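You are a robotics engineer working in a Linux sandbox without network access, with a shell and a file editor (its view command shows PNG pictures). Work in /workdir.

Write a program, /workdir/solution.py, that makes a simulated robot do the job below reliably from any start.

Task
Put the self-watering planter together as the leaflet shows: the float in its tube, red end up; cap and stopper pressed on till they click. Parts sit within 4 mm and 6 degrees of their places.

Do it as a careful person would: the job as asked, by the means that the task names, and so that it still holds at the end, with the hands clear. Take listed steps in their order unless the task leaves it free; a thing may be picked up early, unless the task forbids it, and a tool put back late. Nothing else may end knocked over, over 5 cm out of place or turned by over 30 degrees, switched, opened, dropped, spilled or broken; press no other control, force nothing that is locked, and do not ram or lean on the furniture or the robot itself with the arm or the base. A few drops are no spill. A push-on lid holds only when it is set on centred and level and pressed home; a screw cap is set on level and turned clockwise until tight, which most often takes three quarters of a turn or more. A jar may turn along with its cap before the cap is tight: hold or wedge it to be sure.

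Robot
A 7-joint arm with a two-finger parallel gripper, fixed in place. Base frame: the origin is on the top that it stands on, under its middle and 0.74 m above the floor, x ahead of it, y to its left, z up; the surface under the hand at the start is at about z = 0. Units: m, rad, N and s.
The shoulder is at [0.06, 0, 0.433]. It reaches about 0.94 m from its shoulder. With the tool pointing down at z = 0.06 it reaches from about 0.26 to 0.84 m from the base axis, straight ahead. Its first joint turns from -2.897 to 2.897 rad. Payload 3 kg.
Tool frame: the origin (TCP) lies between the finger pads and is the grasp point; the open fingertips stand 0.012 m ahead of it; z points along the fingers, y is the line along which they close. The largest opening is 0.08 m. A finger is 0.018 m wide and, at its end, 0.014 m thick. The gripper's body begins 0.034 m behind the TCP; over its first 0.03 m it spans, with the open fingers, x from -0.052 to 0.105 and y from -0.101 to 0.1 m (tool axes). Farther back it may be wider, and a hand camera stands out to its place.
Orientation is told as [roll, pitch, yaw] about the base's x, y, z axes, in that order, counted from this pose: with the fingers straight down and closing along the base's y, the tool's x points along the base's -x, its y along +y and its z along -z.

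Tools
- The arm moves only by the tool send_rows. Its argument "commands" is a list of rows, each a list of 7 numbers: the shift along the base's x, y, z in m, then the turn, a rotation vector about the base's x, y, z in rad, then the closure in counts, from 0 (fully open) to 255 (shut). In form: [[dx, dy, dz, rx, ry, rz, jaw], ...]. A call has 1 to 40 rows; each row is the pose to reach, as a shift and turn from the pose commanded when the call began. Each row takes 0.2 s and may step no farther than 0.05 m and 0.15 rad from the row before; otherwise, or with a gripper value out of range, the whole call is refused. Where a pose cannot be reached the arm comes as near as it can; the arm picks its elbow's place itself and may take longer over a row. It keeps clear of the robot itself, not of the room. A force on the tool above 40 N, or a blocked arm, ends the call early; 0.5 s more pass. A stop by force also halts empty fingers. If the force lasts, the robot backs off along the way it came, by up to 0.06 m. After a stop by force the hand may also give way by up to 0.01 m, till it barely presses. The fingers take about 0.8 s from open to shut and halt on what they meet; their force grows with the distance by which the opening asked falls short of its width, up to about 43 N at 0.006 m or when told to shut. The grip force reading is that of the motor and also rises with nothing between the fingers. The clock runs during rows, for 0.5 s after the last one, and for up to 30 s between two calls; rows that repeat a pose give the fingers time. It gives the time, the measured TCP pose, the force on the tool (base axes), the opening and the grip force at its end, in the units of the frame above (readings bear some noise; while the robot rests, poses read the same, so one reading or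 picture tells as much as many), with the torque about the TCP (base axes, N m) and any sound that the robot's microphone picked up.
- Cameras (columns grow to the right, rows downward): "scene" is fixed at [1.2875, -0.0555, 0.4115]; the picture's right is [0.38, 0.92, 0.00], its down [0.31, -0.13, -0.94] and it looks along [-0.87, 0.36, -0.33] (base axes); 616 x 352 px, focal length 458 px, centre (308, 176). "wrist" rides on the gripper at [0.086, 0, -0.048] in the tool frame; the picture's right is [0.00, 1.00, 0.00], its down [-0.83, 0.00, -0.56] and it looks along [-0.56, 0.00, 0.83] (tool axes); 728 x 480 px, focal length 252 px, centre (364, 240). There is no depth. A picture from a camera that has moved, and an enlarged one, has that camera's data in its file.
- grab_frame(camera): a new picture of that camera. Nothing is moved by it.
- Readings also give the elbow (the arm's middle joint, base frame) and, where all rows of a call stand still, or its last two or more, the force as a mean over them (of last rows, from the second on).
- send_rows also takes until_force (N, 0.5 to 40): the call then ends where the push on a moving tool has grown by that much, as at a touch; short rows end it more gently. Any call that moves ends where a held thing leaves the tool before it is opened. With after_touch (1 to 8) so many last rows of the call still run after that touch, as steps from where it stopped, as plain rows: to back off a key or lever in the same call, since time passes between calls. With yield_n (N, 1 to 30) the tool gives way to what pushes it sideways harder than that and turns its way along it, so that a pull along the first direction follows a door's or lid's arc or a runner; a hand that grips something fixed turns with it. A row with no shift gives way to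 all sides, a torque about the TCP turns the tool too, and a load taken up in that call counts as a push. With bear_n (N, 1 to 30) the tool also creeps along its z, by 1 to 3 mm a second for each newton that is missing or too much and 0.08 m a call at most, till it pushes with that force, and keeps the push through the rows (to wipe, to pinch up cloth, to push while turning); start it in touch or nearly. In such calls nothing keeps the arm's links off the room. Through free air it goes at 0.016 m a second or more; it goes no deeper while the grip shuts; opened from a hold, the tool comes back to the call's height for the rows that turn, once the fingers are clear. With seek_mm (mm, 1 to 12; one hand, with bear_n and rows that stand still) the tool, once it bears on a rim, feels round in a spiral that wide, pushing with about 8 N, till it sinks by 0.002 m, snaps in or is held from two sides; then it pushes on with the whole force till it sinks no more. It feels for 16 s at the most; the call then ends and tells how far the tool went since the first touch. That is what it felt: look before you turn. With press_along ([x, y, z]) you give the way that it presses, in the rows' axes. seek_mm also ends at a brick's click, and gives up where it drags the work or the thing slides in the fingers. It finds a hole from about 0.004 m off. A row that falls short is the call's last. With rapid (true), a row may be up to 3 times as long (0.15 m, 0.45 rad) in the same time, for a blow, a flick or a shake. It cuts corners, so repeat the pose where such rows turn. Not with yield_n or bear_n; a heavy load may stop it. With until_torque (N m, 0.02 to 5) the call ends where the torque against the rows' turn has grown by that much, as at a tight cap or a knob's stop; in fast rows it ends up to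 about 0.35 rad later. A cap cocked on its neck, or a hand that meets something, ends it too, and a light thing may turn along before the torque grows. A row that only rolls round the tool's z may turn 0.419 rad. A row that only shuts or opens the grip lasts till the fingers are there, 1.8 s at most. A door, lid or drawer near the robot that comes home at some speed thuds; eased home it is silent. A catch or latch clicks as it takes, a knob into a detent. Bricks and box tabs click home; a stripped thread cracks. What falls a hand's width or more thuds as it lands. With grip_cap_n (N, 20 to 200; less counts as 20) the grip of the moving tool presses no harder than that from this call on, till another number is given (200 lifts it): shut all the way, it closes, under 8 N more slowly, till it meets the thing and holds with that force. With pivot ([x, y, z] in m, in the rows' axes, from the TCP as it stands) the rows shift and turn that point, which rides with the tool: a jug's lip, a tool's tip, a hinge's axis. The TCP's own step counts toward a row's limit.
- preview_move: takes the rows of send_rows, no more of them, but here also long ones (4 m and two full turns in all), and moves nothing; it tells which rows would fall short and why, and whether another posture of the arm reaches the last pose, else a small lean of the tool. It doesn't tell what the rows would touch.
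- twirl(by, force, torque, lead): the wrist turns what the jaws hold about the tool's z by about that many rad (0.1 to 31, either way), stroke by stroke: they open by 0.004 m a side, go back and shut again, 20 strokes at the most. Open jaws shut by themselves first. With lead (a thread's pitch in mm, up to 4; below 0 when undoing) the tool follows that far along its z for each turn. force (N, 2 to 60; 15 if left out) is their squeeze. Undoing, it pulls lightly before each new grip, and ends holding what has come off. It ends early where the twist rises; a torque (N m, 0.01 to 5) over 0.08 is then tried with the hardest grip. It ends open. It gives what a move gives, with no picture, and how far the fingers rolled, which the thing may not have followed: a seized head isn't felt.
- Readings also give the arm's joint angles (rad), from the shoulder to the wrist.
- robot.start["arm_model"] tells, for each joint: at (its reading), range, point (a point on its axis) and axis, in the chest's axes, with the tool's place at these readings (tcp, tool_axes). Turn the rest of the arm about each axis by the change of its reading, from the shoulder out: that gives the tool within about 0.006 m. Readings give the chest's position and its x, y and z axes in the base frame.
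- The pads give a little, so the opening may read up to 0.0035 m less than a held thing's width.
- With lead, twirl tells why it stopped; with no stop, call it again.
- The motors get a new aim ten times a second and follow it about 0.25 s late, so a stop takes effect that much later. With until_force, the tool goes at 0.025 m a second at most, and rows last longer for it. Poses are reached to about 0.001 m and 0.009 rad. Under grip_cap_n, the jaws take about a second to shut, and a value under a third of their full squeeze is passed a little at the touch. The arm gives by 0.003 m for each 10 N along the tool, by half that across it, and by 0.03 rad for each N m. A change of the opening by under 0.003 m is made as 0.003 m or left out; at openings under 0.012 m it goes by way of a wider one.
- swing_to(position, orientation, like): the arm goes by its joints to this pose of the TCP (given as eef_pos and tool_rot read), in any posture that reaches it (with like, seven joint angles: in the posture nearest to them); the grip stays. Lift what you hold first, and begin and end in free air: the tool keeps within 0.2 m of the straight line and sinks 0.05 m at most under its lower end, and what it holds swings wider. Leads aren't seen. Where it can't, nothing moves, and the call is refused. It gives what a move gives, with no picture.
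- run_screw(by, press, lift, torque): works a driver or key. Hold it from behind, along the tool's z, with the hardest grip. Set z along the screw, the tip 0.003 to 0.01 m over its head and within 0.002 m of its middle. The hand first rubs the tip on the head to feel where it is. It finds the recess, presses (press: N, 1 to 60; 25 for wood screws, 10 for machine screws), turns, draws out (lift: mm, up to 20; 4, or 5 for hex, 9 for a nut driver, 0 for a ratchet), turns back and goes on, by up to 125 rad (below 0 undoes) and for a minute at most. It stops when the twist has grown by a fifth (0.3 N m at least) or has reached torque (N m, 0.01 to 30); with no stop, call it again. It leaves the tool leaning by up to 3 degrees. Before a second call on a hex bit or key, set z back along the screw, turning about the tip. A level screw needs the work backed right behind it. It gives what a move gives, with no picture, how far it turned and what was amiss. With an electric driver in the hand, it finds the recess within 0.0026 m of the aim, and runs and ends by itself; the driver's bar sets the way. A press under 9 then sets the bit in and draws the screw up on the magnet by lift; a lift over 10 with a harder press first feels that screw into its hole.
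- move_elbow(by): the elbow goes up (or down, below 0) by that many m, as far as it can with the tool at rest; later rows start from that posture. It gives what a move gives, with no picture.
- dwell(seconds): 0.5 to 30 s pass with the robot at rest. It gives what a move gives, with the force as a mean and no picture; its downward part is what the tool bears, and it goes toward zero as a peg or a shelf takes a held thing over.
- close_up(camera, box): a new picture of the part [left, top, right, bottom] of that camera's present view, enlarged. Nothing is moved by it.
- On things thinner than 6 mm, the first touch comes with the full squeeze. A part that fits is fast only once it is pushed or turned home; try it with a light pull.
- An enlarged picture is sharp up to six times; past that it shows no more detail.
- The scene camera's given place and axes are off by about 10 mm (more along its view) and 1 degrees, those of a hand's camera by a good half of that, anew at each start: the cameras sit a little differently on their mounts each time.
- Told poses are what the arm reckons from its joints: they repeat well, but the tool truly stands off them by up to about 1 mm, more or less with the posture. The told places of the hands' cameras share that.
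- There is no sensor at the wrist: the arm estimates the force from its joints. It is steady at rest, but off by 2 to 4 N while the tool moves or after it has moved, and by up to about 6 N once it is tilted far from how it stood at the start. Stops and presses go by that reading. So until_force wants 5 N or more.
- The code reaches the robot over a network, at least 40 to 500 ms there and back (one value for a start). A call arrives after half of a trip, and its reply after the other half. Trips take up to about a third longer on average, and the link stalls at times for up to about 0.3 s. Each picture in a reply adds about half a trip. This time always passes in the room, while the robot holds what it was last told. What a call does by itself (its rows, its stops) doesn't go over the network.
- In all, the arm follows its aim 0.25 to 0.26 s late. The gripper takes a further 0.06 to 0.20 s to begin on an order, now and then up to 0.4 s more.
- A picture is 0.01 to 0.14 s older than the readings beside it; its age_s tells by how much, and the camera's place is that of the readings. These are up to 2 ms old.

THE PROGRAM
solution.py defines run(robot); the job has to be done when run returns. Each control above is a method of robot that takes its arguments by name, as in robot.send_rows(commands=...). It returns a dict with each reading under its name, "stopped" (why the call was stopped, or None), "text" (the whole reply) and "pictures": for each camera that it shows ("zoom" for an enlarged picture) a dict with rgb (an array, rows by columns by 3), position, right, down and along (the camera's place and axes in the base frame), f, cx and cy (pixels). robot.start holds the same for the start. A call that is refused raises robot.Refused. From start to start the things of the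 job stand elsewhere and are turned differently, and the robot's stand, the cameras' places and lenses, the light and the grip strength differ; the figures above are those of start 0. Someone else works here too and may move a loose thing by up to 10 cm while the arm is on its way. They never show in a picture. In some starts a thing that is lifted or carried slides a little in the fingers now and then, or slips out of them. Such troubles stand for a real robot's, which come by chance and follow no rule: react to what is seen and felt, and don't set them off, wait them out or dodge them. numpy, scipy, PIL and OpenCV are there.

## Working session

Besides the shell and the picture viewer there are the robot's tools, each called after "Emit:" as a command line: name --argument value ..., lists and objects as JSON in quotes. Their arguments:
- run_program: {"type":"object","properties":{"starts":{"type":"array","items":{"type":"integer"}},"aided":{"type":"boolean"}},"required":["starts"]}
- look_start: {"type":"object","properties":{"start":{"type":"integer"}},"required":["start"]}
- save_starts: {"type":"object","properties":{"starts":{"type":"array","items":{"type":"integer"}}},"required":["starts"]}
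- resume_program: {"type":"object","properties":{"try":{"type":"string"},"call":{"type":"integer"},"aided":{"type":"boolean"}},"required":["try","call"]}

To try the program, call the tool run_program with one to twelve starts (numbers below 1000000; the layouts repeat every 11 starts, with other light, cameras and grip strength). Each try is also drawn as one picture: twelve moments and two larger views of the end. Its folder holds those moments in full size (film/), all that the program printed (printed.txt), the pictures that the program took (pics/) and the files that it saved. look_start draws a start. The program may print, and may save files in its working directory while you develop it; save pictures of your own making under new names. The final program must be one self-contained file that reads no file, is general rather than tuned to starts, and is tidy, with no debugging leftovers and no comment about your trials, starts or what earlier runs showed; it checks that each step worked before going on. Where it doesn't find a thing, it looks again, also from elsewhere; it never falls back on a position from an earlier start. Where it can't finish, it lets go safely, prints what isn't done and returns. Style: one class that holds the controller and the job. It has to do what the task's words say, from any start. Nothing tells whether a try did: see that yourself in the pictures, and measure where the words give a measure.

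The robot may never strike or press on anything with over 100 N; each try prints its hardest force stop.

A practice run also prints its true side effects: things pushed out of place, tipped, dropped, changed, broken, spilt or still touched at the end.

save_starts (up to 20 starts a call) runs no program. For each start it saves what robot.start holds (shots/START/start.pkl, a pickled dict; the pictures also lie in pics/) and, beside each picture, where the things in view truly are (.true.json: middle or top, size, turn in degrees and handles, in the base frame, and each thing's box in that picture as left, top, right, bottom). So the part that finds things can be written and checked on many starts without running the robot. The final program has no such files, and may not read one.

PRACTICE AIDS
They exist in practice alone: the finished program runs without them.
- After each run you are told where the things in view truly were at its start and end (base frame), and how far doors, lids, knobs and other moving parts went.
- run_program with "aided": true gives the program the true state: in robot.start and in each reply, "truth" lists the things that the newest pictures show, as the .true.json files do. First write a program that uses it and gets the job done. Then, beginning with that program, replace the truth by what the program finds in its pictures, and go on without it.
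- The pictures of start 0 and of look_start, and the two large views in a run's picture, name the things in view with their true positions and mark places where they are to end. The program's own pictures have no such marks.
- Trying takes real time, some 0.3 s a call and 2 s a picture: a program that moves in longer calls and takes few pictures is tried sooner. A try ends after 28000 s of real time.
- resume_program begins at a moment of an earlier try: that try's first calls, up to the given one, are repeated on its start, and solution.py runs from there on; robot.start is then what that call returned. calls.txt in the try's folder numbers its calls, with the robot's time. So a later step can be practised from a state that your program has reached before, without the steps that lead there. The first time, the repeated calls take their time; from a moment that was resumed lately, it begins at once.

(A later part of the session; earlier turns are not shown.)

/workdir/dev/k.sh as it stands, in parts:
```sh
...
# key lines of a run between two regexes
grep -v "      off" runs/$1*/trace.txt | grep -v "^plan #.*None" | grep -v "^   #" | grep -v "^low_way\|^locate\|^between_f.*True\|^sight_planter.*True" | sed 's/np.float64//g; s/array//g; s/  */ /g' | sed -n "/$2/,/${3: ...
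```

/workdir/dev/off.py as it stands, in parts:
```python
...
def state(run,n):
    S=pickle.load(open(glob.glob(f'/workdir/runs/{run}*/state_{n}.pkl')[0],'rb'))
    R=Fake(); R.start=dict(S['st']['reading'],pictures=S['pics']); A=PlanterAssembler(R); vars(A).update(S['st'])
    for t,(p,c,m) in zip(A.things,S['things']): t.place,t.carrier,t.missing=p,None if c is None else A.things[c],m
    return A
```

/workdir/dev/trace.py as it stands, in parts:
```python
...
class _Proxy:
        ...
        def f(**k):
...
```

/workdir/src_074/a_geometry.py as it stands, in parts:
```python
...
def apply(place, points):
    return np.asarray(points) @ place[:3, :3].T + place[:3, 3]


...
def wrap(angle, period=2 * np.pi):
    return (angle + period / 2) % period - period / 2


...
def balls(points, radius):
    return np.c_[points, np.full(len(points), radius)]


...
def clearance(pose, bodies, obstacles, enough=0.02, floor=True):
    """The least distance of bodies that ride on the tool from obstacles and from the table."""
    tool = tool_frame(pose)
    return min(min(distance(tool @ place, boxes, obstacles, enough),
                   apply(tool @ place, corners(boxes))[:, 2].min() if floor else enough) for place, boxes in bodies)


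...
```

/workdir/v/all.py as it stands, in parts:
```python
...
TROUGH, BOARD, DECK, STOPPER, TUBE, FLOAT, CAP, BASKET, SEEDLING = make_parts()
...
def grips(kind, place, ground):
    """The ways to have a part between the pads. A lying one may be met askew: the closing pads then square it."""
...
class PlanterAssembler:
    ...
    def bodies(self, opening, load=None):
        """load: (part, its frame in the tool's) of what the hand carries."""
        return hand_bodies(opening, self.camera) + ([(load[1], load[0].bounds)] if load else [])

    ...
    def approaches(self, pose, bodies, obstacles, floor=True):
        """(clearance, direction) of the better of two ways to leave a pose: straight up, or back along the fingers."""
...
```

```bash
cd /workdir; sed -n '/^def finger_boxes/,/^def wrist_balls/p;/^def clearance/,/^$/p' src/a_geometry.py | head -60; cd dev; cat > t62.py <<'E'
from off import *
for run in ('080_start319','078_start308','080_start317'):
    n=sorted(int(f.split('_')[-1][:-4]) for f in glob.glob(f'/workdir/runs/{run}/state_*'))[-1]
    A=state(run,n); s=[t for t in A.things if t.part is SEEDLING and not t.carrier][0]
    own=balls(apply(s.place,SEEDLING.skin),0.0); print(run,(A.camera[:3,3]*1e3).round(1))
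    for h in grips(SEEDLING,s.place,.009):
        if abs(wrap(h.pose[3]-np.pi))<.05 and h.pose[4]>.3:
            print('  ',h.pose[2:5].round(3),[[round(1e3*clearance(h.pose,[b],own,.012,False),1) for b in A.bodies(h.span+sp)] for sp in (.018,.009)],[round(1e3*A.approaches(h.pose,A.bodies(h.span+sp),own)[0],1) for sp in (.018,.009)])
E
python3 t62.py | sed 's/np.float64//g' | cut -c1-200
```

```text
def finger_boxes(gap):
    """Both fingers, from the tips back, and last the palm."""
    half = gap / 2
    sections = [(0.009, 0.0, 0.015, -0.0095, 0.012), (0.0105, 0.002, 0.020, -0.021, -0.0095),
                (0.0105, 0.005, 0.026, -0.034, -0.021)]
    fingers = [box((-x, x), sorted((side * (half + inner), side * (half + outer))), (back, front))
               for x, inner, outer, back, front in sections for side in (-1, 1)]
    return np.array([*fingers, box((-0.021, 0.021), (-0.102, 0.102), (-0.05, -0.034))])


def hand_bodies(gap, camera):
    """The hand as (frame, boxes) in the tool's frame."""
    housing = [box((-0.026, 0.026), (-0.102, 0.102), (-0.07, -0.05)),
               box((-0.032, 0.032), (-0.102, 0.102), (-0.105, -0.07)),
               box((-0.053, -0.02), (-0.017, 0.017), (-0.085, -0.043)),
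               box((-0.045, 0.045), (-0.088, 0.045), (-0.15, -0.105)),
               box((-0.06, 0.06), (-0.06, 0.06), (-0.27, -0.15))]
    lens = box((-0.017, 0.017), (-0.017, 0.017), (-0.03, 0.002))
    bracket = box((-0.04, 0.04), (-0.012, 0.012), (-0.01, 0.01))
    return [(np.eye(4), np.vstack([finger_boxes(gap), housing])), (camera, lens[None]),
            (frame((0.06, 0, -0.08), turn([0, -0.58, 0])), bracket[None])]


def distance(place, boxes, obstacles, enough=0.02):
    """The least distance of boxes at a place from obstacles (x, y, z, radius); below 0 where they overlap."""
    points, ends = local(place, obstacles[:, :3]), corners(boxes)
    near = ((points > ends.min(0) - 2 * enough) & (points < ends.max(0) + 2 * enough)).all(1)
    beyond = abs(points[near, None] - boxes[:, 0]) - boxes[:, 1]
    apart = norm(np.maximum(beyond, 0)) + np.minimum(beyond.max(-1), 0)
    return (apart - obstacles[near, 3:]).min(initial=enough)


def clearance(pose, bodies, obstacles, enough=0.02, floor=True):
def clearance(pose, bodies, obstacles, enough=0.02, floor=True):
    """The least distance of bodies that ride on the tool from obstacles and from the table."""
    """The least distance of bodies that ride on the tool from obstacles and from the table."""
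    tool = tool_frame(pose)
    tool = tool_frame(pose)
    return min(min(distance(tool @ place, boxes, obstacles, enough),
    return min(min(distance(tool @ place, boxes, obstacles, enough),
                   apply(tool @ place, corners(boxes))[:, 2].min() if floor else enough) for place, boxes in bodies)
                   apply(tool @ place, corners(boxes))[:, 2].min() if floor else enough) for place, boxes in bodies)



def spread(poses, step, angle):
    """The poses along straight legs through the given ones, the first left out."""
    out = []
    for a, b in itertools.pairwise(poses):
        count = np.ceil(max(norm(b[:3] - a[:3]) / step, abs(b[3:] - a[3:]).sum() / angle, 1))
        out.extend(np.linspace(a, b, int(count) + 1)[1:])
    return out


def sweep(start, goal):
    """Poses that lead from one pose to another round the robot's column."""
    ends = np.array([[azimuth(pose), norm((pose - np.r_[SHOULDER, 0, 0, 0])[:2]), *pose[2:]] for pose in (start, goal)])
    count = int(max(abs(ends[1] - ends[0]) / [0.3, 9, 9, 0.9, 9, 9])) + 2
    return [np.r_[SHOULDER[:2] + radius * np.array([np.cos(angle), np.sin(angle)]), rest]
            for angle, radius, *rest in np.linspace(*ends, count)]
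080_start319 [ 86.4  -0.5 -47.8]
   [0.065 3.141 0.8  ] [[(1.9), (12.0), (12.0)], [(1.9), (12.0), (12.0)]] [(1.9), (1.9)]
   [0.065 3.141 0.87 ] [[(3.2), (12.0), (12.0)], [(3.2), (12.0), (12.0)]] [(3.2), (3.2)]
   [0.065 3.141 0.73 ] [[(0.7), (12.0), (12.0)], [(0.7), (12.0), (12.0)]] [(0.7), (0.7)]
   [0.067 3.141 0.66 ] [[(1.2), (12.0), (12.0)], [(1.2), (12.0), (12.0)]] [(1.2), (1.2)]
078_start308 [ 84.9  -0.  -47.8]
   [0.065 3.137 0.8  ] [[(1.9), (12.0), (12.0)], [(1.9), (12.0), (12.0)]] [(1.9), (1.9)]
   [0.065 3.137 0.87 ] [[(3.2), (12.0), (12.0)], [(3.2), (12.0), (12.0)]] [(3.2), (3.2)]
   [0.065 3.137 0.73 ] [[(0.7), (12.0), (12.0)], [(0.7), (12.0), (12.0)]] [(0.7), (0.7)]
   [0.067 3.137 0.66 ] [[(1.2), (12.0), (12.0)], [(1.2), (12.0), (12.0)]] [(1.2), (1.2)]
080_start317 [ 86.3   1.  -47.8]
   [0.065 3.128 0.8  ] [[(1.9), (12.0), (12.0)], [(1.9), (12.0), (12.0)]] [(1.9), (1.9)]
   [0.065 3.128 0.87 ] [[(3.2), (12.0), (12.0)], [(3.2), (12.0), (12.0)]] [(3.2), (3.2)]
   [0.065 3.128 0.73 ] [[(0.7), (12.0), (12.0)], [(0.7), (12.0), (12.0)]] [(0.7), (0.7)]
   [0.067 3.128 0.66 ] [[(1.2), (12.0), (12.0)], [(1.2), (12.0), (12.0)]] [(1.2), (1.2)]
```

```bash
cd /workdir; cat dev/drops.txt; ls dev/exp.py 2>&1; wc -l src/*; grep -n "def " src/d_job.py
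```

```text
{}
ls: cannot access 'dev/exp.py': No such file or directory
   303 src/a_geometry.py
   249 src/b_parts.py
   491 src/c_vision.py
  1210 src/d_job.py
  2253 total
11:def among(pose, poses):
16:def thing(number, kind):
21:def seat(kind, carrier, offset, depth=0.0, drop=(0, 0), clicks=False, rest=np.eye(4)):
30:def seat_place(target, spin=0.0):
35:def askew(place, target):
42:    def __init__(self, robot):
67:    def measured_pose(self, yaw):
70:    def rows_to(self, poses):
79:    def send(self, poses, **options):
90:    def move(self, poses, step=0.04, **options):
106:    def follow(self, route):
117:    def unwind(self, patience=1.0):
137:    def swing(self, position, bearing):
147:    def creep(self, pose, step, force):
157:    def grip(self, opening):
161:    def in_reach(self, poses):
167:    def load_place(self):
172:    def strain(self, pose):
176:    def crowds_wrist(self, pose, margin):
185:    def obstacles(self, without=(), near=None):
191:    def bodies(self, opening, load=None):
195:    def ground(self, point):
201:    def routes(self, start, goal, opening, load=None, without=()):
229:    def route_to(self, goal, then=(), first=()):
235:    def low_way(self, goal):
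239:        def free(pose):
242:        def cost(way):
253:    def approaches(self, pose, bodies, obstacles, floor=True):
266:    def holds(self, item):
285:    def releases(self, item, grasp, width, target, yaw):
316:    def way_out(self, item, hold):
325:        def judge(cell, path):
332:    def plan(self, item, target, holds):
354:    def complete(self, item, hold):
364:    def tow_paths(self, hole):
370:        def judge(cell, path):
392:    def plan_tow(self, hole):
412:    def ways_into_open(self, item):
418:        def free(shift):
421:        def worth(shift):
431:    def plan_shove(self, item):
465:    def plans(self, item, target):
480:    def hindrances(self, item):
492:    def free_seats(self, item):
510:    def look(self, around=None):
527:    def hover_over(self, point, range_, yaw=None, lean=0.4):
545:    def candidates(self, view, item, rests, near, radius):
553:    def adopt(self, view, item, near, radius):
563:    def confirm(self, view, item, slack=0.0):
572:    def refresh(self, view, wanted):
590:    def find_board(self, views):
601:    def follow_board(self, view):
613:    def stations(self):
629:    def set_row(self, place, margin=0.0):
633:    def survey(self):
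661:    def study(self, views, view):
689:    def forget_strays(self):
699:    def unexplained(self, pairs):
707:    def find(self, item):
743:    def hints(self, view, item, near, radius):
748:    def search_points(self, last, likely):
757:    def look_for(self, item, around=None):
763:    def side_views(self, item, point):
769:    def find_planter(self):
795:    def uncovered(self, view):
800:    def shift_assembly(self, base, place):
808:    def sight_planter(self, view):
821:    def sight_load(self, view):
839:    def pick(self, item, plans):
878:    def drag(self, item, path, hold):
891:    def descend(self, pose):
895:    def between_fingers(self, item):
902:    def close_on(self, item, hold, pose):
915:    def nudge(self, handle, change, moved):
939:    def draw_planter_from(self, item):
944:        def gap(shift, obstacles=skin):
956:    def insert(self, target):
986:    def bring_over(self, target):
996:    def lower(self, target, home, drop, spots):
1014:    def press(self, level):
1024:    def press_home(self, item):
1044:    def let_go(self, opening, way):
1049:    def put_aside(self):
1061:    def inspect(self, item, target):
1086:    def make_room(self, item):
1100:    def build_in(self, target):
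1131:    def finish(self, item, target):
1144:    def assemble(self):
1161:    def look_down_on(self, item):
1169:    def centre_gauge(self):
1183:    def check_over(self, done):
1195:    def run(self):
1209:def run(robot):
```

```bash
cd /workdir; sed -n 1,510p src/d_job.py
```

```text
# ---------------------------------------------------------------- the job

POSE_SCALE = np.array([1, 1, 1, 0.15, 0.15, 0.15])
LEAST_RELEASE_COST = 1.0
WIDE_BERTH, NARROW_BERTH = 0.015, 0.004  # how far the hand keeps from things that are not of the job
FEELING_SPOTS = np.vstack([np.zeros(3), ring(0.0017, 0, count=6), ring(0.0033, 0, count=12)])


def among(pose, poses):
    """How many of the poses are much like this one."""
    return sum(norm((pose - other) * POSE_SCALE) < 0.04 for other in poses)


def thing(number, kind):
    """place is where it was last known to be, origin where it was last taken from; carrier is what it is built into."""
    return SimpleNamespace(number=number, part=kind, place=None, origin=None, carrier=None, missing=True, takes=0)


def seat(kind, carrier, offset, depth=0.0, drop=(0, 0), clicks=False, rest=np.eye(4)):
    """Where a part goes in its carrier's frame, how deep it goes in, and from how far above it may be let go.

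    Without a carrier it is a place on the table, where the part is to lie as rest tells.
    """
    return SimpleNamespace(part=kind, carrier=carrier, offset=frame(offset), depth=depth, drop=drop, clicks=clicks,
                           rest=rest)


def seat_place(target, spin=0.0):
    place = target.offset @ upright(0, 0, 0, spin) @ target.rest
    return target.carrier.place @ place if target.carrier else place


def askew(place, target):
    """How far a part at a place is turned in its seat."""
    symmetry = target.carrier and target.part.symmetry
    return wrap(heading(place) - heading(seat_place(target)), symmetry) if symmetry else 0.0


class PlanterAssembler:
    def __init__(self, robot):
        self.robot = robot
        self.reading = robot.start
        self.pose = self.measured_pose(None)
        self.jaw = 0.0
        self.clicked = False
        picture = robot.start['pictures']['wrist']
        self.gains = colour_cast(picture['rgb'])
        self.mount = np.eye(4)
        self.camera = np.linalg.inv(tool_frame(self.pose)) @ make_view(picture, 1, self.mount).told
        self.things = [thing(*entry) for entry in enumerate((TROUGH, DECK, STOPPER, CAP, FLOAT, BOARD, TUBE,
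                                                             BASKET, BASKET, SEEDLING, SEEDLING))]
        self.trough, self.deck, self.stopper, self.cap, self.float, self.board, self.tube = self.things[:7]
        self.clutter = np.zeros((0, 3))
        self.berth = WIDE_BERTH
        self.row = np.eye(4)
        self.bumps = []
        self.fumbles = []
        self.lowest = 0.0
        self.held = None
        self.grasp = None
        self.width = None

    # ------------------------------------------------------------ moving

    def measured_pose(self, yaw):
        return pose_of(tool_frame(np.r_[self.reading['eef_pos'], self.reading['tool_rot'][::-1]]), yaw)

    def rows_to(self, poses):
        start, rows, before = tool_frame(self.pose), [], np.zeros(3)
        for tool in map(tool_frame, poses):
            rotvec = Rotation.from_matrix(tool[:3, :3] @ start[:3, :3].T).as_rotvec()
            laps = [rotvec * (1 + lap * 2 * np.pi / (norm(rotvec) + 1e-9)) for lap in (0, -1, 1)]
            before = min(laps, key=lambda option: norm(option - before))
            rows.append([float(value) for value in (*(tool[:3, 3] - start[:3, 3]), *before, self.jaw)])
        return rows

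    def send(self, poses, **options):
        """One call of rows; True where the hand got to the last pose, with its load if it had one."""
        self.reading = self.robot.send_rows(commands=self.rows_to(poses), **options)
        self.clicked |= any(sound in str(self.reading.get('heard')) for sound in ('snap', 'click'))
        self.pose, stopped = self.measured_pose(self.pose[3]), self.reading['stopped']
        if self.held and (self.reading['finger_gap'] < self.width - 0.009 or 'left the' in str(stopped)):
            self.held.place, self.held.missing, self.held = self.load_place(), True, None
            self.grip(self.width + 0.007)
            return False
        return not stopped and norm((self.pose - poses[-1]) * POSE_SCALE) < 0.008

    def move(self, poses, step=0.04, **options):
        """Goes through the poses, halting briefly at corners; False where it was stopped."""
        legs = [self.pose, *poses]
        rows = []
        for index, (a, b) in enumerate(itertools.pairwise(legs)):
            rows += spread([a, b], step, 0.12)
            ahead = (legs[index + 2] - b)[:3] if index + 2 < len(legs) else (a - b)[:3]
            if ahead @ (b - a)[:3] < 0.7 * norm(ahead) * norm((b - a)[:3]):
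                rows.append(b)
        while rows:
            count = min(40, int((np.cumsum(abs(np.diff([self.pose, *rows], axis=0))[:, 3:].sum(1)) < 2.8).sum()))
            if not self.send(rows[:count], **options):
                return False
            rows = rows[count:]
        return True

    def follow(self, route):
        """Takes a route through free air; where the arm meets something, it backs off and shuns that place."""
        path, load = spread([self.pose, *route], 0.01, 0.05), self.held
        if self.move(route, 0.02 if load else 0.045):
            return True
        if self.reading['stopped'] and self.held is load:
            index = int(np.argmin(norm((path - self.pose) * POSE_SCALE)))
            self.bumps.append(path[min(index + 2, len(path) - 1)])
            self.move([path[max(index - 6, 0)]], 0.02)
        return False

    def unwind(self, patience=1.0):
        """Where the arm is wound round its pole, leans far back or has rolled over, swings it to rights; True if so.

        It does so in free air, well before the row if it can get there.
        """
        joints, wound = self.reading['joint angles'], behind_pole(self.reading['elbow'], self.pose[:3])
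        twist = max(-joints[1] / 0.7, abs(joints[2]) / 1.7, abs(joints[4]) / 1.6, -joints[5] / 0.3)
        if self.held or not (wound or twist > patience):
            return False
        if wound:
            self.follow(round_back(self.pose))
        rests = {bearing: SHOULDER + turn(bearing * UP) @ [0.42, 0, -0.1] for bearing in np.arange(-0.9, 1, 0.3)}
        here = azimuth(self.pose)
        bearings = sorted(rests, key=lambda at: max(local(self.row, rests[at])[1], -0.2) + 0.01 * abs(at - here))
        goals = (np.r_[swung(self.pose, to)[:2], max(self.pose[2], z), swung(self.pose, to)[3:]]
                 for to, z in ((bearings[0], 0.26), (bearings[0], 0.2), (bearings[0], 0.15), (here, 0.3)))
        route = None if wound else next(filter(None, map(self.route_to, goals)), None)
        return bool(route and self.follow(route) or self.pose[2] > 0.25) and any(
            self.swing(rests[bearing], bearing) for bearing in bearings * (9 if wound else 1))

    def swing(self, position, bearing):
        """Goes by the joints to an easy posture; False where the arm finds no way there."""
        try:
            self.reading = self.robot.swing_to(position=position.tolist(), orientation=[0, 0, float(bearing)],
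                                               like=[float(bearing), *EASY_POSTURE])
        except self.robot.Refused:
            return False
        self.pose = self.measured_pose(None)
        return True

    def creep(self, pose, step, force):
        """Goes toward a pose till it touches something; a stop counts only once a second start gets no farther."""
        load = self.held
        for attempt in range(8):
            before = self.pose
            if self.move([before, pose], step, until_force=force + 2 * (attempt > 1)) or self.held is not load:
                return
            if attempt and norm((self.pose - before)[:3]) < 0.002 or norm((self.pose - pose)[:3]) < 0.005:
                return

    def grip(self, opening):
        self.jaw = float(255 * (1 - min(opening, 0.08) / 0.08))
        self.send([self.pose])

    def in_reach(self, poses):
        try:
            return not self.robot.preview_move(commands=self.rows_to(poses)).get('would fall short')
        except self.robot.Refused:
            return False

    def load_place(self):
        return tool_frame(self.pose) @ self.grasp

    # ------------------------------------------------------------ planning

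    def strain(self, pose):
        """As strain, but out of bounds too where the wrist would touch something, or the arm has met something."""
        return strain(pose, self.row) + 2 * (self.crowds_wrist(pose, 0) or among(pose, self.bumps))

    def crowds_wrist(self, pose, margin):
        """Whether anything comes nearer to the wrist than by that margin."""
        wrist = wrist_balls(pose) + [0, 0, 0, margin]
        if any(norm(self.clutter - ball[:3]).min(initial=ball[2]) < ball[3] for ball in wrist):
            return True
        return (wrist[:, 2] - wrist[:, 3]).min() < 0.15 and any(
            distance(item.place, item.part.bounds, wrist, 0.06 + margin) < 0 for item in self.things
            if not item.missing and item is not self.held)

    def obstacles(self, without=(), near=None):
        points = np.vstack([ROBOT_SKIN] + [apply(item.place, item.part.skin) for item in self.things
                                           if not item.missing and item not in (*without, self.held)])
        points = np.vstack([balls(points, 0.0), balls(self.clutter, self.berth)])
        return points if near is None else points[norm(points[:, :3] - near[:3]) < 0.33]

    def bodies(self, opening, load=None):
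        """load: (part, its frame in the tool's) of what the hand carries."""
        return hand_bodies(opening, self.camera) + ([(load[1], load[0].bounds)] if load else [])

    def ground(self, point):
        """The level of what lies under a point."""
        tops = [(self.board, 0.009)] + [(self.deck, 0.063)] * bool(self.deck.carrier)
        return max([0.0] + [level for item, level in tops if not item.missing
                            and (abs(local(item.place, point[:3])) < item.part.bounds[0, 1])[:2].all()])

    def routes(self, start, goal, opening, load=None, without=()):
        """Ways between two poses, up, round and down, that keep clear of everything.

        The empty hand may pass the robot itself about as closely as it stands at the start.
        """
        obstacles, hand, loaded = self.obstacles(without), self.bodies(opening), self.bodies(opening, load)
        if not load:
            obstacles[:len(ROBOT_SKIN), 3] = clearance(start, hand, obstacles[:len(ROBOT_SKIN)], floor=False) - 0.02
        least, bound = max(goal[2], self.lowest), max(1, self.strain(start) + 0.1)
        base = max(start[2], least)
        above = np.arange(base, max(base, 0.4) + 0.01, 0.015 if load else 0.03)
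        below = np.arange(least, base - 0.03, 0.03)
        ceiling = next((z for z in np.arange(start[2], 0.5, 0.02)
                        if self.strain(np.r_[start[:2], z + 0.02, start[3:]]) >= bound), np.inf)
        for heights, detour in itertools.product((above, below), DETOURS):
            for height in heights:
                ends = [np.r_[pose[:2], height, pose[3:]] for pose in (start, goal)]
                middle = detour(*ends)
                ends[0][2] = min(height, ceiling)
                level = [ends[0], *middle, ends[1]]
                legs = (([ends[0], *level], loaded, 0.012),
                        ([start, ends[0]], loaded if height < base else hand, -0.001),
                        ([ends[1], goal], loaded, -0.001))
                if all(self.strain(pose) < bound and clearance(pose, bodies, obstacles) > room
                       for leg, bodies, room in legs for pose in spread(leg, 0.02, 0.15)):
                    yield [*level, goal]
                    break

    def route_to(self, goal, then=(), first=()):
        """A way to a pose, by those in first, after which the arm can also follow the poses in then; or None."""
        start, load = [self.pose, *first][-1], self.held and (self.held.part, self.grasp)
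        routes = ([*first, *route] for route in self.routes(start, goal, self.reading['finger_gap'], load))
        return next((route for route in routes if self.in_reach([*route, *then])), None)

    def low_way(self, goal):
        """Poses that take the load toward a goal at about its present level, so that it would not fall far."""
        obstacles, bodies, ways = self.obstacles(), self.bodies(self.width, (self.held.part, self.grasp)), [[self.pose]]

        def free(pose):
            return self.strain(pose) < 0.8 and clearance(pose, bodies, obstacles) > 0.012

        def cost(way):
            return norm((way[-1] - goal) * [1, 1, 0, 0.04, 0.04, 0.04]) + 2 * way[-1][2]

        for rise, aside, angles in itertools.product((0, 0.02), (0, 0.05, 0.1, 0.15), (goal[3:], self.pose[3:])):
            start = shifted(self.pose, rise * UP)
            ways.append([self.pose, start])
            for corner in (start, np.r_[goal[:2], start[2], angles]):
                leg = [ways[-1][-1], shifted(corner, -aside * self.row[:3, 1])]
                ways[-1].append([leg[0], *itertools.takewhile(free, spread(leg, 0.02, 0.15))][-1])
        return min(ways, key=cost)[1:]

    def approaches(self, pose, bodies, obstacles, floor=True):
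        """(clearance, direction) of the better of two ways to leave a pose: straight up, or back along the fingers."""
        least = clearance(pose, bodies, obstacles, 0.012, floor)
        if least < 0.001:
            return least, UP
        ways = []
        for way in (UP, -tool_frame(pose)[:3, 2]):
            ways.append((min(least, *(clearance(shifted(pose, way * back), bodies, obstacles, 0.012)
                                      for back in (0.012, 0.026, 0.04, 0.055, 0.07))), way))
            if ways[-1][0] > least - 0.001:
                break
        return max(ways, key=lambda entry: entry[0])

    def holds(self, item):
        """The ways to take a thing, each with a cost."""
        kind, found = item.part, []
        obstacles, others = (self.obstacles(without, item.place[:3, 3]) for without in ([], [item]))
        for hold in grips(kind, item.place, self.ground(apply(item.place, kind.middle))):
            effort = self.strain(hold.pose)
            for spare in (0.018, 0.009) if effort < 1 else ():
                opening = min(hold.span + spare, 0.08)
                room, way = self.approaches(hold.pose, self.bodies(opening), obstacles)
                if room > 0.001:
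                    room = clearance(hold.pose, self.bodies(opening), others, 0.012)
                    cost = (hold.cost + 3 * effort ** 2 + 30 * (0.018 - spare) + 0.012 / (room + 0.001)
                            + 0.1 * abs(hold.pose[3] - self.pose[3]) + 1.5 * among(hold.pose, self.fumbles))
                    found.append(SimpleNamespace(**{**vars(hold), 'cost': cost}, opening=opening, way=way, release=None,
                                                 hover=shifted(hold.pose, 0.055 * way)))
                    if room > 0.008:
                        break
        return found

    def releases(self, item, grasp, width, target, yaw):
        """The ways to put a thing that is held so into its seat, the cheapest first; yaw is the hand's before.

        Only with a thing that is in the hand already may the fingers graze it as they leave.
        """
        kind, found = item.part, []
        obstacles = self.obstacles([item], seat_place(target)[:3, 3])
        drops = np.linspace(*target.drop, min(int(np.ptp(target.drop) / 0.003), 6) + 1)
        for spin in np.arange(48) * np.pi / 24 if kind is not DECK or not target.carrier else [0]:
            place = seat_place(target, spin)
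            home = pose_of(place @ np.linalg.inv(grasp))
            if abs(home[4:]).max() > 1.2 or self.strain(home) > 1:
                continue
            if not target.carrier and distance(place, kind.bounds, obstacles) < 0.012:
                continue
            for graze, drop, spare in itertools.product((0.001, 0.006) if item is self.held else (0.001,), drops,
                                                        (0.018, 0.007) if kind is SEEDLING else (0.007,)):
                pose, bodies = shifted(home, drop * UP), self.bodies(width + spare)
                room = clearance(pose, bodies, obstacles, 0.012)
                if room > 0.0015:
                    own = [balls(apply(tool_frame(at) @ grasp, kind.skin), -graze) for at in (pose, home)]
                    free, way = self.approaches(pose, bodies, np.vstack([obstacles, *own]))
                    if free > 0.001:
                        cost = (3 * self.strain(pose) ** 2 + 0.012 / (room + 0.001) + 100 * (drop - drops[0])
                                + 0.25 * abs(pose[3] - yaw) + 5 * (abs(askew(place, target)) > 0.1)
                                + 2 * (graze > 0.001) + 2 * (not target.carrier and self.crowds_wrist(pose, 0.05)))
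                        found.append(SimpleNamespace(pose=pose, way=way, spin=spin, drop=drop, opening=width + spare,
                                                     hover=shifted(home, (target.depth + 0.025) * UP), cost=cost))
                        break
        return sorted(found, key=lambda release: release.cost)

    def way_out(self, item, hold):
        """Poses that lift a grasped thing, out from under the robot's plate if need be; or None."""
        pose = hold.pose
        if item.part is not DECK:
            return [shifted(pose, (0.045 if item.part in (TUBE, FLOAT) else 0.018) * UP)]
        if norm(self.trough.place[:2, 3] - pose[:2]) < 0.1:
            return [shifted(pose, 0.05 * UP)]
        obstacles, loaded = self.obstacles([item], pose), self.bodies(hold.width, (item.part, hold.grasp))

        def judge(cell, path):
            step = pose + np.r_[cell * [0.01, 0.01, 0.014, 0.08], 0, 0]
            room = clearance(step, loaded, obstacles, 0.012) if cell[2] > 0 and self.strain(step) < 1 else 0
            return (-step[2] - 4 * room, step) if room > (0.004 if path else 0.001) else None

        return next((path for path in best_first([(0, 0, 1, 0)], judge, 900) if path[-1][2] > pose[2] + 0.09), None)

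    def plan(self, item, target, holds):
        """The cheapest hold with which the arm can take a thing to its seat, with the way there; or None."""
        holds, known, tries = [copy.copy(hold) for hold in holds], {}, 0
        while holds and tries < 30:
            hold = min(holds, key=lambda option: option.cost)
            if hold.release is None:
                key = tuple(hold.grasp[:3].round(3).flat)
                if key not in known:
                    known[key] = self.releases(item, hold.grasp, hold.width, target, hold.pose[3])
                if known[key]:
                    hold.release = known[key][0]
                    hold.cost += hold.release.cost - LEAST_RELEASE_COST
                    continue
            else:
                tries, hold.target = tries + 1, target
                if self.complete(item, hold):
                    return hold
                for other in holds:
                    other.cost += 1.5 * (norm((other.pose - hold.pose)[3:5] * [1, 2]) < 0.3)
            holds = [other for other in holds if other is not hold]
        return None

    def complete(self, item, hold):
        """Finds the ways to a hold and from there to its release; False where the arm can't follow any."""
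        hold.lift = self.way_out(item, hold)
        if hold.lift:
            onward = self.routes(hold.lift[-1], hold.release.hover, hold.width, (item.part, hold.grasp), [item])
            for hold.route, carry in zip(self.routes(self.pose, hold.hover, hold.opening), itertools.cycle(onward)):
                if self.in_reach([*hold.route, hold.pose, *hold.lift, *carry, hold.release.pose]):
                    return True
        return False

    def tow_paths(self, hole):
        """Ways to drag the lying deck by a hole, first those that leave its neck in the open and in reach."""
        place, bodies, others = self.deck.place, self.bodies(0.08), self.obstacles([self.deck])
        robot_skin, around = cKDTree(ROBOT_SKIN), cKDTree(others[:, :2])
        tight = distance(place, DECK.bounds, others, 0.012) - 0.004

        def judge(cell, path):
            where = apply(place, [hole, 0, 0])[:2] + 0.012 * cell[:2]
            pose = pose_of(tool_frame(hooked(*where, *0.12 * cell[2:])), path[-1].pose[3] if path else None)
            deck = towed(path[-1].deck if path else place, hole, where)
            if (not 0.3 < abs(pose[5]) < 0.65 or self.strain(pose) > 0.9 or wrist_bend(pose) < 0.15
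                    or clearance(pose, bodies, others[:0]) < 0.001 or robot_skin.query(arm_joints(pose)[1])[0] < 0.074
                    or path and climbs(pose, unit(np.r_[where - path[-1].where, 0]))):
                return None
            room = (clearance(pose, bodies, others, floor=False) if path
                    else self.approaches(pose, bodies, others, floor=False)[0])
            if room < 0.007 or distance(deck, DECK.bounds, others) < tight:
                return None
            lack = max(0.075 - around.query(deck[:2, 3])[0], 0) + 0.3 * max(abs(azimuth(deck[:2, 3])) - 2.3, 0)
            return lack - 2 * room, SimpleNamespace(pose=pose, where=where, deck=deck, lack=lack)

        starts, paths = itertools.product([0], [0], range(52), range(-4, 6), (-5, -4, -3, 3, 4, 5)), []
        for path in best_first(starts, judge, 9000):
            paths.append(path)
            if not path[-1].lack:
                break
        return sorted((path for path in paths if path[0].lack - path[-1].lack > 0.02), key=lambda path: path[-1].lack)

    def plan_tow(self, hole):
        """The best way in which the arm can drag the deck to where the hand has room to take its neck; or None."""
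        bodies, others, barred = self.bodies(0.08), self.obstacles([self.deck]), []
        for path in self.tow_paths(hole):
            pose, *drag = (step.pose for step in path)
            if len(barred) > 15 or any(among(step.pose, barred) for step in path):
                continue
            (_, way), (room, back) = (self.approaches(at, bodies, others, False) for at in (pose, drag[-1]))
            if room < 0.007:
                continue
            hover, stages = shifted(pose, 0.055 * way), [pose, *drag[::4], drag[-1]]
            route = self.route_to(hover, stages)
            if route:
                return SimpleNamespace(pose=pose, hover=hover, route=route, lift=drag, way=back, opening=0.08,
                                       target=None, spot=[hole, 0, 0], trail=[step.deck for step in path])
            route = self.route_to(hover, [pose])
            barred.append(next((stage for count, stage in enumerate(stages, 1)
                                if not (route and self.in_reach(route + stages[:count]))), pose))
        return None

    def ways_into_open(self, item):
        """(gain in room, length, direction) of the straight ways along which a lying thing is free to be pushed."""
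        skin, others = apply(item.place, item.part.skin), self.obstacles([item], item.place[:3, 3])
        walls = others[others[:, 2] > self.ground(skin.mean(0)) + 0.005]
        around, tight = cKDTree(walls[:, :2]), min(distance(item.place, item.part.bounds, walls), 0) - 0.004

        def free(shift):
            return distance(frame(shift) @ item.place, item.part.bounds, walls) > tight

        def worth(shift):
            room = np.quantile(around.query((skin + shift)[:, :2])[0], 0.8)
            return min(room, 0.09) - 0.1 * norm(shift) - max(0, norm((skin.mean(0) + shift - SHOULDER)[:2]) - 0.62)

        for angle in np.arctan2(item.place[1, 2], item.place[0, 2]) + np.arange(12) * np.pi / 6:
            way = turn(angle * UP)[:, 0]
            shift = max(itertools.takewhile(free, np.outer(np.arange(0, 0.13, 0.01), way)), key=worth, default=0 * way)
            if norm(shift) > 0.015:
                yield worth(shift) - worth(0 * way), norm(shift), way

    def plan_shove(self, item):
        """A way to get a lying thing into the open with the shut fingers; or None.

        They push it, best along its axis. Where they can't get behind it, they press on it and roll it out.
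        """
        kind, place, bodies, strokes = item.part, item.place, self.bodies(0), []
        everything, others = (self.obstacles(without, place[:3, 3]) for without in ([], [item]))
        for gain, length, way in self.ways_into_open(item):
            axial = abs(way @ place[:3, 2])
            strokes.append((gain * (1 + axial ** 4), (length + 0.006) * way, 0,
                            functools.partial(shoving, kind, place, way, self.ground(apply(place, kind.middle)))))
            strokes += [(gain * (0.6 - 0.3 * axial + back), 0.04 * way, 0.007,
                         functools.partial(rolling, kind, place, way, back)) for back in (0.007, 0.002)]
        for _, shift, sink, start in sorted(strokes, key=lambda stroke: -stroke[0]):
            options = []
            for angles in itertools.product(np.arange(24) * np.pi / 12, (0, 0.3, -0.3, 0.6), (0, 0.3, -0.3)):
                pose = pose_of(tool_frame(start(angles)))
                path = [pose, shifted(pose, -sink * UP), shifted(pose, shift - sink * UP)]
                if max(map(self.strain, path[1:])) < 1:
                    room, back = self.approaches(pose, bodies, everything)
                    if room > 0.001 and all(clearance(step, bodies, others) > 0.001 for step in spread(path, 0.02, 1)):
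                        cost = self.strain(pose) + abs(pose[4:]).sum() + 0.005 / room + among(pose, self.fumbles)
                        options.append((cost, path, back))
            for _, (pose, *path), back in sorted(options, key=lambda option: option[0])[:10]:
                room, out = self.approaches(path[-1], bodies, others)
                route = room > 0.001 and self.route_to(shifted(pose, 0.055 * back), [pose, path[-1]])
                if route:
                    path = spread([pose, *path], 0.004, 1)
                    trail = [frame((step - pose)[:3] * [1, 1, 0] * (0.4 if sink else 0.9)) @ place
                             for step in (pose, *path)]
                    return SimpleNamespace(pose=pose, hover=route[-1], route=route, lift=path, way=out, opening=0,
                                           target=None, spot=kind.middle, trail=trail)
        return None

    def plans(self, item, target):
        """Holds for a thing: to take it to its seat, if one is given, or to where it can be taken better.

        A fallen thing is first stood up on the table, unless it is one that topples there.
        """
        holds, asides = self.holds(item), [] if item.carrier else self.free_seats(item)
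        stand_up = tilt(item.place) > 0.5 and item.part is not STOPPER and item.takes < 4
        early = sum(stand_up and tilt(aside.rest) < 0.1 for aside in asides)
        yield from (self.plan(item, aside, holds) for aside in asides[:early])
        direct = target and self.plan(item, target, holds)
        cramped = item is self.deck and item.place[2, 3] < 0.003 and not (direct and direct.cost < 7)
        yield from map(self.plan_tow, (GAUGE_HOLE, *BASKET_HOLES) if cramped else ())
        yield direct
        yield from (self.plan(item, aside, holds) for aside in asides[early:])

    def hindrances(self, item):
        """The loose things that are in the way of a thing's grips, first those that bar the most."""
        loose = [other for other in self.things if other.part.stances and not other.carrier and not other.missing]
        fixed = self.obstacles(loose, item.place[:3, 3])
        holds = [(hold.pose, self.bodies(hold.span + 0.009))
                 for hold in grips(item.part, item.place, self.ground(apply(item.place, item.part.middle)))]
        holds = [hold for hold in holds if self.strain(hold[0]) < 1 and self.approaches(*hold, fixed)[0] > 0.001]
        near = [other for other in loose if other is not item and norm((other.place - item.place)[:3, 3]) < 0.2]
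        counts = [sum(self.approaches(*hold, skin)[0] < 0.002 for hold in holds)
                  for skin in (balls(apply(other.place, other.part.skin), 0.0) for other in near)]
        return [near[index] for index in np.argsort(counts)[::-1] if counts[index]]

    def free_seats(self, item):
        """Places on the bare table before the row to put a thing down: more upright if it can be, else as it lay."""
        around = cKDTree(self.obstacles([item])[:, :2])
        middle = local(self.row, self.trough.place[:3, 3])[0]
        points = [apply(self.row, [middle + along, -0.19, 0]) for along in np.arange(-0.3, 0.5, 0.025)]
        points = sorted((point for point in points if around.query(point[:2])[0] > 0.085),
                        key=lambda point: abs(norm((point - SHOULDER)[:2]) - 0.47))
        points = points[:1] + [point for point in points if norm(point - points[0]) > 0.07][:1]
        rests = [np.eye(4)]
        if tilt(item.place) > 2.3:
            rests = [on_side(item.part, side) for side in (1, -1)]
            rests += [laid(item.part, angle) for angle in (1.75, -1.75, 1.9, -1.9)]
        if tilt(item.place) > 0.3:
            rests.append(grounded(item.part, canonical(item.part, item.place)[:3, :3]))
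        return [seat(item.part, None, point, 0.01, (0, 0.009), rest=rest) for rest in rests for point in points]

    # ------------------------------------------------------------ looking

    def look(self, around=None):
```

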